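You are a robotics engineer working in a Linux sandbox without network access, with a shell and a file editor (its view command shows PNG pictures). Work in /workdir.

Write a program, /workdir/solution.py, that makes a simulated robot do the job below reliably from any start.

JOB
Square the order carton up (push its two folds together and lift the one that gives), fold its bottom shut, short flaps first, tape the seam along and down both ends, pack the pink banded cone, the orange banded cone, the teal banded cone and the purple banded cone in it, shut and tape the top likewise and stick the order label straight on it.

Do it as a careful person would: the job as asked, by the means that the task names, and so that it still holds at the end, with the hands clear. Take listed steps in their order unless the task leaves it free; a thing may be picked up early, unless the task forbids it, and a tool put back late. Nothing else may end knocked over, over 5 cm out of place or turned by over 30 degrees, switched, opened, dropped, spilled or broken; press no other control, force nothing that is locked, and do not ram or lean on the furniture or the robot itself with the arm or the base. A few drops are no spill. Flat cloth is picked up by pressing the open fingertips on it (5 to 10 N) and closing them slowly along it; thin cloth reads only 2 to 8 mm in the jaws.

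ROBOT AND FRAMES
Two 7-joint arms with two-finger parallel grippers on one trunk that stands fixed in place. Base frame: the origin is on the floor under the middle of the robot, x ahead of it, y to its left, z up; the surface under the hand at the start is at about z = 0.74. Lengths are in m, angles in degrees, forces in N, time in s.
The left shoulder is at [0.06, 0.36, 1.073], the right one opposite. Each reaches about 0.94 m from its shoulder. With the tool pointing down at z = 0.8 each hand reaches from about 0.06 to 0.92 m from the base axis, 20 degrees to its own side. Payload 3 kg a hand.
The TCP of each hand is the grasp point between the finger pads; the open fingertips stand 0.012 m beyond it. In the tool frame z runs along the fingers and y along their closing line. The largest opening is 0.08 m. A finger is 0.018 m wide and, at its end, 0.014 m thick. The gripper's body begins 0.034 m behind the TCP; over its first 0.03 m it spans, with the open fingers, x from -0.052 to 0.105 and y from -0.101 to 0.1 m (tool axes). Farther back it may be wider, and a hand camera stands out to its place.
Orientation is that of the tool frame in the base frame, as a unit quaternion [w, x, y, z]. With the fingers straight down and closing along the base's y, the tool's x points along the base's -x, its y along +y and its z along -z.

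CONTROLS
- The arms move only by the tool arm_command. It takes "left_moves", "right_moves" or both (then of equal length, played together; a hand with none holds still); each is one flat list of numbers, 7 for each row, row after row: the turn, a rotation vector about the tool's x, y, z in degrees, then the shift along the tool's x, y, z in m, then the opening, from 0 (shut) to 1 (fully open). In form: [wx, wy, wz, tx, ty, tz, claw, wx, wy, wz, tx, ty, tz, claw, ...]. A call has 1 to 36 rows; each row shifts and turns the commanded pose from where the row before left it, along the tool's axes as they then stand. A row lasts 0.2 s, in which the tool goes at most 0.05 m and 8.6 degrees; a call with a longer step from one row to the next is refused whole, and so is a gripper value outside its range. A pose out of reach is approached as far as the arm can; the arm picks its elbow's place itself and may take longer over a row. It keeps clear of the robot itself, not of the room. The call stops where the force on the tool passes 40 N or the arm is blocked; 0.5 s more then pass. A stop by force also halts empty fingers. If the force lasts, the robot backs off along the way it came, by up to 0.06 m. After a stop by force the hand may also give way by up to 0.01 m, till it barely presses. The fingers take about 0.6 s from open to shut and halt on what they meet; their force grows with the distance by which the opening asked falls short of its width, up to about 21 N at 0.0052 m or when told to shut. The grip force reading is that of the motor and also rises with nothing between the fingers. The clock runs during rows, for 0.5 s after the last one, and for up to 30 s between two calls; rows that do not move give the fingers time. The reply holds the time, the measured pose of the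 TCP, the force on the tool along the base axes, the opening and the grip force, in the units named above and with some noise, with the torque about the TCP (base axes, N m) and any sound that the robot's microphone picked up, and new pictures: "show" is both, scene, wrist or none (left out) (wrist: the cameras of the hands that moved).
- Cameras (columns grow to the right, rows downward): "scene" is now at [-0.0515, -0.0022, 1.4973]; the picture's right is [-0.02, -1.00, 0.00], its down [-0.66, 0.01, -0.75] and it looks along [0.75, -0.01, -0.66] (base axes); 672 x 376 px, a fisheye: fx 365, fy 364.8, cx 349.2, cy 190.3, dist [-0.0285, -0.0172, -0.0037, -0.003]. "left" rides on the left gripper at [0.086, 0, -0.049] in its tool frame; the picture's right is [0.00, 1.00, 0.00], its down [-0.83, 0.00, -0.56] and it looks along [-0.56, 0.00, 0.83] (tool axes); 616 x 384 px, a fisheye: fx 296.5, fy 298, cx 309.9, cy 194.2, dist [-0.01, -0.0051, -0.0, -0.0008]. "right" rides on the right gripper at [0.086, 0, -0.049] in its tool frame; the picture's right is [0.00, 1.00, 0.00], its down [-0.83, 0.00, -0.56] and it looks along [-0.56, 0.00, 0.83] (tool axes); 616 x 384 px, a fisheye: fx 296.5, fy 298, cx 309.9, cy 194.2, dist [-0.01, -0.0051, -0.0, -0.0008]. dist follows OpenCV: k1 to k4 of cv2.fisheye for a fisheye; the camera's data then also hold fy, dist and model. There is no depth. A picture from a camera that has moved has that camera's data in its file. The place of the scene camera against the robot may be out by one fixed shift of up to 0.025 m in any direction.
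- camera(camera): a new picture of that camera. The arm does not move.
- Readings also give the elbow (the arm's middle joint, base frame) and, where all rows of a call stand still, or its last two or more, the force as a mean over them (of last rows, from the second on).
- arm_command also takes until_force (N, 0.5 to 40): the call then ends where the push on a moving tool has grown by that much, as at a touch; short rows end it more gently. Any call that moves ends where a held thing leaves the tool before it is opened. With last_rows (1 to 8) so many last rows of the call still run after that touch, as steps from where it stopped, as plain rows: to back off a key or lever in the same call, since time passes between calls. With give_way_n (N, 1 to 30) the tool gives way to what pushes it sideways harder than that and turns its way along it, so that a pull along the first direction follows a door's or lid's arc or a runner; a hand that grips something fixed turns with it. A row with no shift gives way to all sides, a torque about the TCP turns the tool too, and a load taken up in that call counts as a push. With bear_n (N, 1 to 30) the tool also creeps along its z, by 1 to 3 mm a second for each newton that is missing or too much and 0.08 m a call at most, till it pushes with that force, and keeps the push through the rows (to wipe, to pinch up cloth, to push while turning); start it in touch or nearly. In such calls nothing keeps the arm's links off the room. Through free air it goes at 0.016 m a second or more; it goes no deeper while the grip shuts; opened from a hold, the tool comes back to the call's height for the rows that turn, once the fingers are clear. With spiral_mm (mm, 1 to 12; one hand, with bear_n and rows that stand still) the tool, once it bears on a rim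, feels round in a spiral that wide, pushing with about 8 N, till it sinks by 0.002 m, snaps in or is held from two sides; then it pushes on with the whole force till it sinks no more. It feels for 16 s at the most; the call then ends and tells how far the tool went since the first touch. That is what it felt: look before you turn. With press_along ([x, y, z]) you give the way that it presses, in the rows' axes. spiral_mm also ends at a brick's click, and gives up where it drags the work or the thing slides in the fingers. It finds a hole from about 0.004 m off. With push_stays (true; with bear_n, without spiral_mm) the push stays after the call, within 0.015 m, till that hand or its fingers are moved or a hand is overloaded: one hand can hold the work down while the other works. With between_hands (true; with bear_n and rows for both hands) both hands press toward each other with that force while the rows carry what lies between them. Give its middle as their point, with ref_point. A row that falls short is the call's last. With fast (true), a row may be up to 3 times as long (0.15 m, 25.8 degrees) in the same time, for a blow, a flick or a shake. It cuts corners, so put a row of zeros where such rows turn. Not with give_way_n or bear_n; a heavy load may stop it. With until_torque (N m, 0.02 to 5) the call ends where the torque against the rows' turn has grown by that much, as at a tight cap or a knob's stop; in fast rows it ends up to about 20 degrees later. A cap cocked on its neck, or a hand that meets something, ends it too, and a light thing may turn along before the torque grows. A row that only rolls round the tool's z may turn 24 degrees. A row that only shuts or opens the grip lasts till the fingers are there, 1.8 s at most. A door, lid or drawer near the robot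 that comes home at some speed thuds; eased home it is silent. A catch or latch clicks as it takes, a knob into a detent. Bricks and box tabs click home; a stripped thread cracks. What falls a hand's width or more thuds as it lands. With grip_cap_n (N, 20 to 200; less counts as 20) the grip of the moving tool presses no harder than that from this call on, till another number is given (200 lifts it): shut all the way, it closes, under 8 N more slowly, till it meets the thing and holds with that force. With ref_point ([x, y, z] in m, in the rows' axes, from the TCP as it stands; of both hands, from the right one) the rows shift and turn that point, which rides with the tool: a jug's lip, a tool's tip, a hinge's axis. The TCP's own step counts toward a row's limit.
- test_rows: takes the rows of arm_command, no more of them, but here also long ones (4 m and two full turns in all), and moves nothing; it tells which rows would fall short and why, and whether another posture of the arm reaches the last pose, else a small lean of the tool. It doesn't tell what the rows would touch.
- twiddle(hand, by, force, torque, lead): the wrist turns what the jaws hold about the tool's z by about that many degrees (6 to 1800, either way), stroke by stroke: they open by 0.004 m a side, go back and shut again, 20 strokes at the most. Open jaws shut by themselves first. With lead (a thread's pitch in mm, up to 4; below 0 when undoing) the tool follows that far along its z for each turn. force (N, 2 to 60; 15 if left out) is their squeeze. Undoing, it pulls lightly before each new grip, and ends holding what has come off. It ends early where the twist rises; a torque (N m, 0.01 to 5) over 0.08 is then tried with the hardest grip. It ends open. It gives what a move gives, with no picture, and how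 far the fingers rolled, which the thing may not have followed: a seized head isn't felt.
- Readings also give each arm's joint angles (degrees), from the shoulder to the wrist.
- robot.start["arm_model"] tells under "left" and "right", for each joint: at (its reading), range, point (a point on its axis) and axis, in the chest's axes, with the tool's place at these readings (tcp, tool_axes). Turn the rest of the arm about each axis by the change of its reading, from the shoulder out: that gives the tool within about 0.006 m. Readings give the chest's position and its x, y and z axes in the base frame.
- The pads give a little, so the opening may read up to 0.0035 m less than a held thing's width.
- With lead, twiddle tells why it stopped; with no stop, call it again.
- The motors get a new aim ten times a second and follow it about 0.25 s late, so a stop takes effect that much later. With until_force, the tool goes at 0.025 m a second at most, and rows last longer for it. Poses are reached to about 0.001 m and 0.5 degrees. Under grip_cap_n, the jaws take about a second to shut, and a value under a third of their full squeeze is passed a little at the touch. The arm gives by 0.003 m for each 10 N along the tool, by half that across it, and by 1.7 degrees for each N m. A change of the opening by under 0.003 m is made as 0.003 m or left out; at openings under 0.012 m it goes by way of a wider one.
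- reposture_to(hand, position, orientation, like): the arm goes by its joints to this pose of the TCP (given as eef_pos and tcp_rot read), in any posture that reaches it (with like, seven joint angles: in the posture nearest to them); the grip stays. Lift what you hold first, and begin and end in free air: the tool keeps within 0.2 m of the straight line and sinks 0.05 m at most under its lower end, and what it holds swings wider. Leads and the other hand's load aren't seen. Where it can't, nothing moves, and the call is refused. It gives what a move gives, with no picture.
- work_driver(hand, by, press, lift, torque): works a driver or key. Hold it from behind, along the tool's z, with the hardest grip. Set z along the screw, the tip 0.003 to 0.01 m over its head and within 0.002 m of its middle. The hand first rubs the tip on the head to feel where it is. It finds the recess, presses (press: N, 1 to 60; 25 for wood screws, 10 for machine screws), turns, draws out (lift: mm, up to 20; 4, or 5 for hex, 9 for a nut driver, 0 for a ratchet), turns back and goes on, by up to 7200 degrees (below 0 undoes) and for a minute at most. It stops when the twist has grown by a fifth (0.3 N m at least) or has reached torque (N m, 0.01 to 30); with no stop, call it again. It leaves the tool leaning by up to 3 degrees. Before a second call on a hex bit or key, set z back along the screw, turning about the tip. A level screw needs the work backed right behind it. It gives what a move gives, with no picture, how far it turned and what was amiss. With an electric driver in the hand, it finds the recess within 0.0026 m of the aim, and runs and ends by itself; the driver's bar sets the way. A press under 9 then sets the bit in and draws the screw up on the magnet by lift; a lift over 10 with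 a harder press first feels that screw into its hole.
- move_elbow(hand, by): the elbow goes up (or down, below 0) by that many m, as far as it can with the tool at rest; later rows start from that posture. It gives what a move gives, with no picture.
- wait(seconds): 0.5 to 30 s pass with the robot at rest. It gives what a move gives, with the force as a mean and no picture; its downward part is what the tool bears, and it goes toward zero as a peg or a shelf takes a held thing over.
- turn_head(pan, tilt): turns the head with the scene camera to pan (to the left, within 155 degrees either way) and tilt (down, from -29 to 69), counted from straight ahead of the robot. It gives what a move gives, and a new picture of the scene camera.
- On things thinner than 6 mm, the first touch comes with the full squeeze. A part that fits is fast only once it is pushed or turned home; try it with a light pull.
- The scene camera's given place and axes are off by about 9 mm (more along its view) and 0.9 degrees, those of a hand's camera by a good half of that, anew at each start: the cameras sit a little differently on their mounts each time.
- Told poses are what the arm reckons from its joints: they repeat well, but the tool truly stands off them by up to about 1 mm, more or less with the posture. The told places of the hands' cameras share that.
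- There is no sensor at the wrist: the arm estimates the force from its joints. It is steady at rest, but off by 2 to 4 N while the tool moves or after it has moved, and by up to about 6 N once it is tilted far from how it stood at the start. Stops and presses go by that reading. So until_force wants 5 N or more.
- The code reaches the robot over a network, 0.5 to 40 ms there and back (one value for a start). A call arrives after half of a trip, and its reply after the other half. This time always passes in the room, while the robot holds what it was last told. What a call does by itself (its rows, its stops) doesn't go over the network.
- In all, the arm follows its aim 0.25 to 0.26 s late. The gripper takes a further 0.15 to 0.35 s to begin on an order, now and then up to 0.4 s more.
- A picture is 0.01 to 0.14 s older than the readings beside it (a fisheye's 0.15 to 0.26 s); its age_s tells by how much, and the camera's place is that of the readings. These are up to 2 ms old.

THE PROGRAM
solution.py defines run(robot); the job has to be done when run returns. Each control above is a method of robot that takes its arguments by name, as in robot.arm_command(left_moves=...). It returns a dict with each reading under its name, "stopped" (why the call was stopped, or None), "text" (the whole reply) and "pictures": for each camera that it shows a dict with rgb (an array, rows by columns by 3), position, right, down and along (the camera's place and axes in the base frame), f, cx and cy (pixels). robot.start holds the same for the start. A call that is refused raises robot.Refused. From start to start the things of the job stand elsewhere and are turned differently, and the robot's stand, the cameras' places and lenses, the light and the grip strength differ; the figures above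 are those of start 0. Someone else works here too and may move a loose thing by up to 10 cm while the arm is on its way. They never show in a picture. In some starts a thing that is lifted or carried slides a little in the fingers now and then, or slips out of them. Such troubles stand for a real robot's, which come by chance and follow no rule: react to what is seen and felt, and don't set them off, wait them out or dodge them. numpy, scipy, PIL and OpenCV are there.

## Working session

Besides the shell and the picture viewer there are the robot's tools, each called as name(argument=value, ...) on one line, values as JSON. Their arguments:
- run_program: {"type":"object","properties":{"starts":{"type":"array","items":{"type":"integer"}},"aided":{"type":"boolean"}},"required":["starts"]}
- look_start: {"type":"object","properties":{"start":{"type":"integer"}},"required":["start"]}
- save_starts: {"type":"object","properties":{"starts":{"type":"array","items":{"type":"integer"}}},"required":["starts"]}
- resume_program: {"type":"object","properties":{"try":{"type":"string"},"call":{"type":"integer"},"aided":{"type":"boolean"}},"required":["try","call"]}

Start 0 reads:
clock: 0.0
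left_eef_pos: [0.5392, 0.2944, 1.1126]
left_tcp_rot: [0.0, 0.0, 1.0, -0.001]
left_force: [0.0, 0.0, 0.0]
left_torque: [0.0, 0.0, 0.0]
left_opening: 0.0801
left_finger_force: 0.0
left_joint angles: [2.8, -12.7, 4.6, 126.5, 1.2, 66.2, 6.8]
left_elbow: [0.0701, 0.353, 1.3991]
right_eef_pos: [0.6289, -0.2475, 1.0857]
right_tcp_rot: [0.0, 0.001, 1.0, 0.0]
right_force: [0.0, 0.0, 0.0]
right_torque: [0.0, 0.0, 0.0]
right_opening: 0.0801
right_finger_force: 0.1
right_joint angles: [6.4, 4.9, 5.0, 110.2, -0.5, 64.9, 11.6]
right_elbow: [0.1679, -0.3409, 1.3812]
chest position: [0.0001, -0.0, 1.073]
chest axes: [[1.0, 0.0, 0.0], [0.0, 1.0, 0.0], [0.0, 0.0, 1.0]]
head pan, tilt: [-1.1, 41.3]
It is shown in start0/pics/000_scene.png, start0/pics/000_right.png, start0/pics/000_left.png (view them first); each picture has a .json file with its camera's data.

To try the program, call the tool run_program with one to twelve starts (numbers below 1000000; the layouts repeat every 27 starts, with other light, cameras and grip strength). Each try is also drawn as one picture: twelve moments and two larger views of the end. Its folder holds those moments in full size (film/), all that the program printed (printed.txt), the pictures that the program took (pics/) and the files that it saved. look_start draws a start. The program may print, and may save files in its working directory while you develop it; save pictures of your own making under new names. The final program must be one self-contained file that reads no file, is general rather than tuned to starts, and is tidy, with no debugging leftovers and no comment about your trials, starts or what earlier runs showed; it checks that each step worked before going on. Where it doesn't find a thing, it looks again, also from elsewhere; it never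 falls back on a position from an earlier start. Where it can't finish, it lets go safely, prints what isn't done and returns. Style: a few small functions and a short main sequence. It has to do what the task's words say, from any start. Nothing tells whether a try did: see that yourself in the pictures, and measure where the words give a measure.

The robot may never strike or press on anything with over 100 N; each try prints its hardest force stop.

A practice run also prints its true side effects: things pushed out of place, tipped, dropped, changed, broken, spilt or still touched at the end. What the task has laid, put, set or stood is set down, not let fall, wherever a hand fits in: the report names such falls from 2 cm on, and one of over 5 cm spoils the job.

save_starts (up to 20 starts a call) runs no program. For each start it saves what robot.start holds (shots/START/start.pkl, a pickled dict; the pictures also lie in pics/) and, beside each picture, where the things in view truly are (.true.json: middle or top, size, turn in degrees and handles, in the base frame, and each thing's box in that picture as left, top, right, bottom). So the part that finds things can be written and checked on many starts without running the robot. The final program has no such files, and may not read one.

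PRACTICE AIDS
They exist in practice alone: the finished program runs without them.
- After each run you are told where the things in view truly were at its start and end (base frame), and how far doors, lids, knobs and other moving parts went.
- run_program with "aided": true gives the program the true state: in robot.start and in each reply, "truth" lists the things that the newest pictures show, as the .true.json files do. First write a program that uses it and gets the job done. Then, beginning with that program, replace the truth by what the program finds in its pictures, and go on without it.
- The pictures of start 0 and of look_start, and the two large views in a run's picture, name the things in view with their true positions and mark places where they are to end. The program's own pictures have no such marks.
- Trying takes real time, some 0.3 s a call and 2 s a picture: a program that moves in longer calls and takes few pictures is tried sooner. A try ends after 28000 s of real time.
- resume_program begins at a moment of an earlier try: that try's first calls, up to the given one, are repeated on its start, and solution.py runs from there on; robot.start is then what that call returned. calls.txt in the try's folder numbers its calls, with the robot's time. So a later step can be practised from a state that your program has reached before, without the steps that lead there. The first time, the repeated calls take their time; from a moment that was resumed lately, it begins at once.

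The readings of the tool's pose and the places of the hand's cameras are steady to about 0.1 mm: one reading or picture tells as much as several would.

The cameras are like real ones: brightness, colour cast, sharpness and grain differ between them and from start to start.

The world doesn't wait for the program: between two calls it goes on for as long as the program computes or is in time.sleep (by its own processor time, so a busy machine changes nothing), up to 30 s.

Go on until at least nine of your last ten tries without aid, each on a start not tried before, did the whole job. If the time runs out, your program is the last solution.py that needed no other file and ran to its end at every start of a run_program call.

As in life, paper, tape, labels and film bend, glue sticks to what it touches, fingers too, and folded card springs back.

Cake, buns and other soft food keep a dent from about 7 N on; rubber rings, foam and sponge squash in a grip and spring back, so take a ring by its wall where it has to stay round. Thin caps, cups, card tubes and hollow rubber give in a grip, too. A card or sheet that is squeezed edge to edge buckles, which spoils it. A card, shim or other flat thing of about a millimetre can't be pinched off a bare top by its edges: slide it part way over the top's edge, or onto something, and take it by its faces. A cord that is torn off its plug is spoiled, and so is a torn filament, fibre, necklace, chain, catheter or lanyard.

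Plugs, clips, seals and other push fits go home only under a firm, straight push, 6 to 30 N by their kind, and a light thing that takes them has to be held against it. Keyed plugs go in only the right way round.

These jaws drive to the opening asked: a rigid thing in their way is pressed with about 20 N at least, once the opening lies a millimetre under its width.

```bash
cd /workdir; ls -laR . | head -100; nproc; free -g; python3 -V
```

```text
.:
total 16
drwxr-xr-x  4 agent agent 4096 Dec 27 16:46 .
drwxr-xr-x 22 root  root  4096 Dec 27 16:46 ..
drwxr-xr-x  2 agent agent 4096 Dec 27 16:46 pics
drwxr-xr-x  3 agent agent 4096 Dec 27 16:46 start0

./pics:
total 8
drwxr-xr-x 2 agent agent 4096 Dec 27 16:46 .
drwxr-xr-x 4 agent agent 4096 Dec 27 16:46 ..

./start0:
total 12
drwxr-xr-x 3 agent agent 4096 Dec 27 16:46 .
drwxr-xr-x 4 agent agent 4096 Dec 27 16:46 ..
drwxr-xr-x 2 agent agent 4096 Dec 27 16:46 pics

./start0/pics:
total 1000
drwxr-xr-x 2 agent agent   4096 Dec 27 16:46 .
drwxr-xr-x 3 agent agent   4096 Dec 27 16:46 ..
-rw-r--r-- 1 agent agent    271 Jan  1  1970 000_left.json
-rw-r--r-- 1 agent agent 310894 Jan  1  1970 000_left.png
-rw-r--r-- 1 agent agent    271 Jan  1  1970 000_right.json
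-rw-r--r-- 1 agent agent 318960 Jan  1  1970 000_right.png
-rw-r--r-- 1 agent agent    279 Jan  1  1970 000_scene.json
-rw-r--r-- 1 agent agent 371220 Jan  1  1970 000_scene.png
2
               total        used        free      shared  buff/cache   available
Mem:               3           0           3           0           0           3
Swap:              0           0           0
Python 3.13.15
```

View /workdir/start0/pics/000_scene.png

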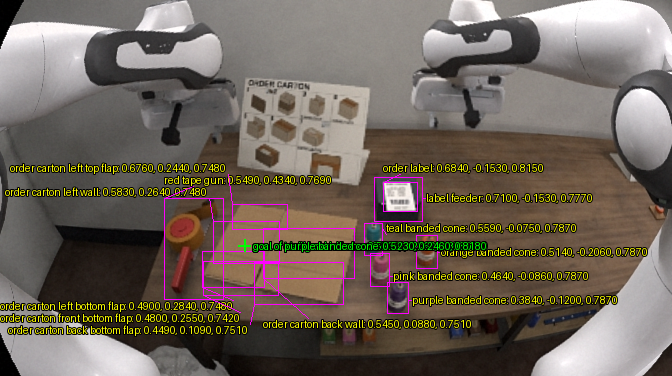

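View /workdir/start0/pics/000_left.png

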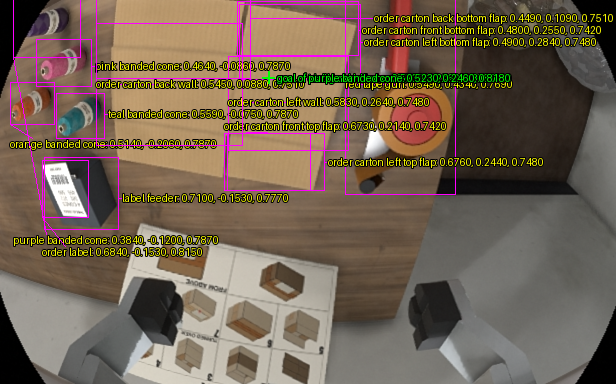

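View /workdir/start0/pics/000_right.png

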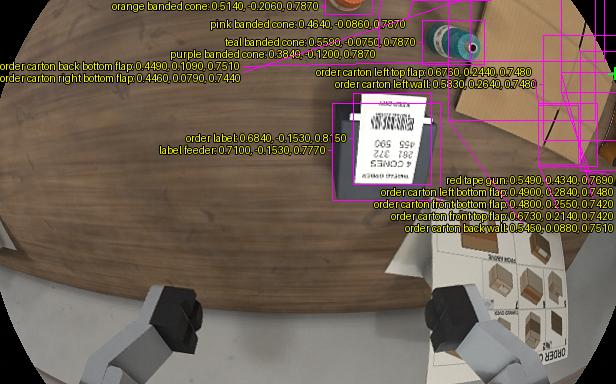

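save_starts(starts=[0,1,2,3,4,5,6,7,8,9,10,11,12,13])

```text
shots/0: start.pkl, pics/000_scene.true.json, pics/000_right.true.json, pics/000_left.true.json
shots/1: start.pkl, pics/000_scene.true.json, pics/000_right.true.json, pics/000_left.true.json
shots/2: start.pkl, pics/000_scene.true.json, pics/000_right.true.json, pics/000_left.true.json
shots/3: start.pkl, pics/000_scene.true.json, pics/000_right.true.json, pics/000_left.true.json
shots/4: start.pkl, pics/000_scene.true.json, pics/000_right.true.json, pics/000_left.true.json
shots/5: start.pkl, pics/000_scene.true.json, pics/000_right.true.json, pics/000_left.true.json
shots/6: start.pkl, pics/000_scene.true.json, pics/000_right.true.json, pics/000_left.true.json
shots/7: start.pkl, pics/000_scene.true.json, pics/000_right.true.json, pics/000_left.true.json
shots/8: start.pkl, pics/000_scene.true.json, pics/000_right.true.json, pics/000_left.true.json
shots/9: start.pkl, pics/000_scene.true.json, pics/000_right.true.json, pics/000_left.true.json
shots/10: start.pkl, pics/000_scene.true.json, pics/000_right.true.json, pics/000_left.true.json
shots/11: start.pkl, pics/000_scene.true.json, pics/000_right.true.json, pics/000_left.true.json
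shots/12: start.pkl, pics/000_scene.true.json, pics/000_right.true.json, pics/000_left.true.json
shots/13: start.pkl, pics/000_scene.true.json, pics/000_right.true.json, pics/000_left.true.json
```

save_starts(starts=[14,15,16,17,18,19,20,21,22,23,24,25,26])

```text
shots/14: start.pkl, pics/000_scene.true.json, pics/000_right.true.json, pics/000_left.true.json
shots/15: start.pkl, pics/000_scene.true.json, pics/000_right.true.json, pics/000_left.true.json
shots/16: start.pkl, pics/000_scene.true.json, pics/000_right.true.json, pics/000_left.true.json
shots/17: start.pkl, pics/000_scene.true.json, pics/000_right.true.json, pics/000_left.true.json
shots/18: start.pkl, pics/000_scene.true.json, pics/000_right.true.json, pics/000_left.true.json
shots/19: start.pkl, pics/000_scene.true.json, pics/000_right.true.json, pics/000_left.true.json
shots/20: start.pkl, pics/000_scene.true.json, pics/000_right.true.json, pics/000_left.true.json
shots/21: start.pkl, pics/000_scene.true.json, pics/000_right.true.json, pics/000_left.true.json
shots/22: start.pkl, pics/000_scene.true.json, pics/000_right.true.json, pics/000_left.true.json
shots/23: start.pkl, pics/000_scene.true.json, pics/000_right.true.json, pics/000_left.true.json
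shots/24: start.pkl, pics/000_scene.true.json, pics/000_right.true.json, pics/000_left.true.json
shots/25: start.pkl, pics/000_scene.true.json, pics/000_right.true.json, pics/000_left.true.json
shots/26: start.pkl, pics/000_scene.true.json, pics/000_right.true.json, pics/000_left.true.json
```

```bash
cd /workdir; ls -la shots/0 shots/0/pics; cat shots/0/pics/000_scene.true.json; echo; cat shots/0/pics/000_scene.json; python3 -c "
import pickle
d=pickle.load(open('shots/0/start.pkl','rb'))
for k,v in d.items():
    if k=='pictures':
        for c,p in v.items(): print(c,{a:(b if a!='rgb' else b.shape) for a,b in p.items()})
    else: print(k,':',v)
"; pip list 2>/dev/null
```

```text
shots/0:
total 2144
drwxr-xr-x  3 agent agent    4096 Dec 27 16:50 .
drwxr-xr-x 29 agent agent    4096 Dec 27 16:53 ..
drwxr-xr-x  2 agent agent    4096 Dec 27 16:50 pics
-rw-r--r--  1 agent agent 2182267 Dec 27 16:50 start.pkl

shots/0/pics:
total 960
drwxr-xr-x 2 agent agent   4096 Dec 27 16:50 .
drwxr-xr-x 3 agent agent   4096 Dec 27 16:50 ..
-rw-r--r-- 1 agent agent    271 Jan  1  1970 000_left.json
-rw-r--r-- 1 agent agent 290660 Jan  1  1970 000_left.png
-rw-r--r-- 1 agent agent   3312 Jan  1  1970 000_left.true.json
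-rw-r--r-- 1 agent agent    271 Jan  1  1970 000_right.json
-rw-r--r-- 1 agent agent 297665 Jan  1  1970 000_right.png
-rw-r--r-- 1 agent agent   3354 Jan  1  1970 000_right.true.json
-rw-r--r-- 1 agent agent    279 Jan  1  1970 000_scene.json
-rw-r--r-- 1 agent agent 358646 Jan  1  1970 000_scene.png
-rw-r--r-- 1 agent agent   3309 Jan  1  1970 000_scene.true.json
{"time_s": 0.0, "things": [{"name": "pink banded cone", "centre": [0.464, -0.086, 0.787], "size": [0.046, 0.044, 0.095], "yaw": -110.0, "tilt": 0, "foot_top_z": [0.74, 0.835], "box": [370, 253, 389, 286]}, {"name": "order carton inside", "top": [0.523, 0.246, 0.818], "size": [0.198, 0.138], "yaw": -102.0}, {"name": "orange banded cone", "centre": [0.514, -0.206, 0.787], "size": [0.046, 0.044, 0.095], "yaw": 45.0, "tilt": 0, "foot_top_z": [0.74, 0.835], "box": [416, 235, 437, 268]}, {"name": "teal banded cone", "centre": [0.559, -0.075, 0.787], "size": [0.046, 0.044, 0.095], "yaw": 72.0, "tilt": 0, "foot_top_z": [0.74, 0.835], "box": [364, 223, 382, 255]}, {"name": "purple banded cone", "centre": [0.384, -0.12, 0.787], "size": [0.046, 0.044, 0.095], "yaw": 94.0, "tilt": 0, "foot_top_z": [0.74, 0.835], "box": [387, 282, 408, 313]}, {"name": "order label", "centre": [0.684, -0.153, 0.815], "size": [0.076, 0.114, 0.0], "yaw": -90.0, "tilt": 0, "foot_top_z": [0.814, 0.816], "box": [383, 182, 417, 211]}, {"name": "label feeder", "centre": [0.71, -0.153, 0.777], "size": [0.12, 0.118, 0.075], "yaw": -90.0, "tilt": 0, "foot_top_z": [0.74, 0.815], "box": [374, 177, 422, 221]}, {"name": "order carton left bottom flap", "centre": [0.49, 0.284, 0.748], "handles": [[0.456, 0.267, 0.749]], "moves": "turns", "axis": [-0.21, -0.98, 0.03], "pivot": [0.528, 0.276, 0.748], "now": 0.0, "shut_open": [90.0, 0.0], "box": [202, 251, 264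, 287]}, {"name": "order carton left wall", "centre": [0.583, 0.264, 0.748], "moves": "turns", "axis": [-0.98, 0.21, 0.0], "pivot": [0.567, 0.191, 0.749], "now": 2.0, "shut_open": [90.0, 0.0], "box": [213, 221, 279, 263]}, {"name": "red tape gun", "centre": [0.549, 0.434, 0.769], "size": [0.307, 0.125, 0.058], "yaw": 1.0, "tilt": 0, "foot_top_z": [0.74, 0.798], "handles": [[0.456, 0.416, 0.769]], "box": [164, 198, 223, 299]}, {"name": "order carton front bottom flap", "centre": [0.48, 0.255, 0.742], "handles": [[0.458, 0.295, 0.742]], "moves": "turns", "axis": [0.21, 0.98, 0.0], "pivot": [0.518, 0.247, 0.742], "now": 0.0, "shut_open": [90.0, 0.0], "box": [203, 261, 278, 295]}, {"name": "order carton left top flap", "centre": [0.676, 0.244, 0.748], "handles": [[0.705, 0.238, 0.748]], "moves": "turns", "axis": [0.21, 0.98, -0.03], "pivot": [0.639, 0.252, 0.748], "now": 0.0, "shut_open": [90.0, 0.0], "box": [232, 204, 287, 229]}, {"name": "order carton front top flap", "centre": [0.673, 0.214, 0.742], "handles": [[0.703, 0.208, 0.742]], "moves": "turns", "axis": [-0.21, -0.98, 0.0], "pivot": [0.636, 0.222, 0.742], "now": 0.0, "shut_open": [90.0, 0.0]}, {"name": "order carton back wall", "centre": [0.545, 0.088, 0.751], "moves": "turns", "axis": [-0.98, 0.21, 0.0], "pivot": [0.523, -0.015, 0.749], "now": 178.0, "shut_open": [90.0, 0.0], "box": [263, 228, 354, 278]}, {"name": "order carton back bottom flap", "centre": [0.449, 0.109, 0.751], "handles": [[0.412, 0.082, 0.751]], "moves": "turns", "axis": [-0.21, -0.98, 0.0], "pivot": [0.486, 0.101, 0.751], "now": 0.0, "shut_open": [90.0, 0.0], "box": [254, 262, 343, 304]}, {"name": "order carton right bottom flap", "centre": [0.446, 0.079, 0.744], "handles": [[0.422, 0.108, 0.744]], "moves": "turns", "axis": [0.21, 0.98, -0.03],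 "pivot": [0.484, 0.071, 0.744], "now": -0.0, "shut_open": [90.0, 0.0]}]}
{"position": [-0.0515, -0.0022, 1.4973], "right": [-0.0194, -0.9998, 0.0], "down": [-0.6604, 0.0128, -0.7508], "along": [0.7507, -0.0145, -0.6605], "f": 365.0, "cx": 349.2, "cy": 190.3, "fy": 364.8, "dist": [-0.0285, -0.0172, -0.0037, -0.003], "model": "fisheye", "age_s": 0.182}stopped : None
text : clock: 0.0
left_eef_pos: [0.5392, 0.2944, 1.1126]
left_tcp_rot: [0.0, 0.0, 1.0, -0.001]
left_force: [0.0, 0.0, 0.0]
left_torque: [0.0, 0.0, 0.0]
left_opening: 0.0801
left_finger_force: 0.0
left_joint angles: [2.8, -12.7, 4.6, 126.5, 1.2, 66.2, 6.8]
left_elbow: [0.0701, 0.353, 1.3991]
right_eef_pos: [0.6289, -0.2475, 1.0857]
right_tcp_rot: [0.0, 0.001, 1.0, 0.0]
right_force: [0.0, 0.0, 0.0]
right_torque: [0.0, 0.0, 0.0]
right_opening: 0.0801
right_finger_force: 0.1
right_joint angles: [6.4, 4.9, 5.0, 110.2, -0.5, 64.9, 11.6]
right_elbow: [0.1679, -0.3409, 1.3812]
chest position: [0.0001, -0.0, 1.073]
chest axes: [[1.0, 0.0, 0.0], [0.0, 1.0, 0.0], [0.0, 0.0, 1.0]]
head pan, tilt: [-1.1, 41.3]
clock : 0.0
left_eef_pos : [0.5392, 0.2944, 1.1126]
left_tcp_rot : [0.0, 0.0, 1.0, -0.001]
left_force : [0.0, 0.0, 0.0]
left_torque : [0.0, 0.0, 0.0]
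left_opening : 0.0801
left_finger_force : 0.0
left_joint angles : [2.8, -12.7, 4.6, 126.5, 1.2, 66.2, 6.8]
left_elbow : [0.0701, 0.353, 1.3991]
right_eef_pos : [0.6289, -0.2475, 1.0857]
right_tcp_rot : [0.0, 0.001, 1.0, 0.0]
right_force : [0.0, 0.0, 0.0]
right_torque : [0.0, 0.0, 0.0]
right_opening : 0.0801
right_finger_force : 0.1
right_joint angles : [6.4, 4.9, 5.0, 110.2, -0.5, 64.9, 11.6]
right_elbow : [0.1679, -0.3409, 1.3812]
chest position : [0.0001, -0.0, 1.073]
chest axes : [[1.0, 0.0, 0.0], [0.0, 1.0, 0.0], [0.0, 0.0, 1.0]]
head pan, tilt : [-1.1, 41.3]
scene {'position': array([-0.0515, -0.0022,  1.4973]), 'right': array([-0.0194, -0.9998,  0.    ]), 'down': array([-0.6604,  0.0128, -0.7508]), 'along': array([ 0.7507, -0.0145, -0.6605]), 'f': 365.0, 'cx': 349.2, 'cy': 190.3, 'fy': 364.8, 'dist': array([-0.0285, -0.0172, -0.0037, -0.003 ]), 'model': 'fisheye', 'age_s': 0.182, 'rgb': (376, 672, 3)}
right {'position': array([ 0.543 , -0.2486,  1.1343]), 'right': array([-3.e-04,  1.e+00, -6.e-04]), 'down': array([8.264e-01, 5.000e-04, 5.631e-01]), 'along': array([ 5.631e-01, -3.000e-04, -8.264e-01]), 'f': 296.5, 'cx': 309.9, 'cy': 194.2, 'fy': 298.0, 'dist': array([-0.01  , -0.0051, -0.    , -0.0008]), 'model': 'fisheye', 'age_s': 0.193, 'rgb': (384, 616, 3)}
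left {'position': array([0.4528, 0.2948, 1.1612]), 'right': array([-0.0013,  1.    , -0.0018]), 'down': array([0.8271, 0.0021, 0.5622]), 'along': array([ 5.622e-01, -8.000e-04, -8.271e-01]), 'f': 296.5, 'cx': 309.9, 'cy': 194.2, 'fy': 298.0, 'dist': array([-0.01  , -0.0051, -0.    , -0.0008]), 'model': 'fisheye', 'age_s': 0.223, 'rgb': (384, 616, 3)}
arm_model : {'left': {'at': [2.84, -12.72, 4.61, 126.54, 1.21, 66.18, 6.83], 'range': [[-164.0, 164.0], [-99.0, 99.0], [-164.0, 164.0], [6.0, 174.0], [-164.0, 164.0], [-33.0, 179.0], [-209.0, 119.0]], 'point': [[0.06, 0.36, 0.0], [0.06, 0.36, 0.0], [-0.0095, 0.3634, 0.3082], [0.0703, 0.3528, 0.3264], [0.4519, 0.3051, 0.2465], [0.4519, 0.3051, 0.2465], [0.5392, 0.2945, 0.1394]], 'axis': [[0.0, 0.0, -1.0], [0.0495, 0.9988, 0.0], [0.2199, -0.0109, -0.9755], [0.1277, 0.9917, 0.0177], [-0.908, 0.1097, 0.4044], [0.1193, 0.9929, -0.0016], [0.0008, 0.0015, 1.0]], 'slides': [False, False, False, False, False, False, False], 'tcp': [0.5391, 0.2943, 0.0394], 'tool_axes': [[-1.0, 0.0003, 0.0008], [0.0003, 1.0, -0.0015], [-0.0008, -0.0015, -1.0]]}, 'right': {'at': [6.36, 4.92, 4.98, 110.19, -0.47, 64.88, 11.58], 'range': [[-164.0, 164.0], [-99.0, 99.0], [-164.0, 164.0], [6.0, 174.0], [-164.0, 164.0], [-33.0, 179.0], [-209.0, 119.0]], 'point': [[0.06, -0.36, 0.0], [0.06, -0.36, 0.0], [0.0869, -0.357, 0.3148], [0.1675, -0.3408, 0.3078], [0.5427, -0.265, 0.2197], [0.5427, -0.265, 0.2197], [0.629, -0.2474, 0.1127]], 'axis': [[0.0, 0.0, 1.0], [-0.1108, 0.9938, 0.0], [0.0852, 0.0095, 0.9963], [-0.1964, 0.9805, 0.0074], [0.8874, 0.181, -0.424], [-0.1998, 0.9798, 0.0], [0.0004, 0.0, -1.0]], 'slides': [False, False, False, False, False, False, False], 'tcp': [0.629, -0.2474, 0.0127], 'tool_axes': [[-1.0, 0.0009, -0.0004], [0.0009, 1.0, 0.0], [0.0004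, 0.0, -1.0]]}}
```

```bash
cd /workdir; mkdir -p v; cat > mont.py <<'E'
import sys, cv2, numpy as np
def mont(files, out, cols=3, scale=1.0, crop=None):
    ims=[]
    for f in files:
        im=cv2.imread(f) if isinstance(f,str) else f
        if crop: im=im[crop[1]:crop[3],crop[0]:crop[2]]
        im=cv2.resize(im,None,fx=scale,fy=scale,interpolation=cv2.INTER_CUBIC if scale>1 else cv2.INTER_AREA)
        if isinstance(f,str): cv2.putText(im,f[-26:],(4,14),0,0.45,(0,255,255),1)
        ims.append(im)
    h=max(i.shape[0] for i in ims); w=max(i.shape[1] for i in ims)
    rows=(len(ims)+cols-1)//cols
    M=np.zeros((rows*h,cols*w,3),np.uint8)
    for k,i in enumerate(ims):
        M[k//cols*h:k//cols*h+i.shape[0],k%cols*w:k%cols*w+i.shape[1]]=i
    cv2.imwrite(out,M)
if __name__=='__main__':
    mont(sys.argv[4:],sys.argv[1],int(sys.argv[2]),float(sys.argv[3]))
E
python3 -c "
from mont import *
mont(['shots/%d/pics/000_scene.png'%i for i in range(12)],'v/a.png',3,1.0)
mont(['shots/0/pics/000_scene.png'],'v/b.png',1,4,(140,60,460,330))
"; python3 -c "
import importlib
for m in ['numpy','scipy','cv2','PIL','matplotlib','mujoco','torch','sklearn','skimage']:
    try: print(m, importlib.import_module(m).__version__)
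    except Exception as e: print(m,'no')
"
```

```text
numpy 2.3.5
scipy 1.16.1
cv2 4.12.0
PIL 12.3.0
matplotlib no
mujoco 3.10.0
torch no
sklearn no
skimage no
```

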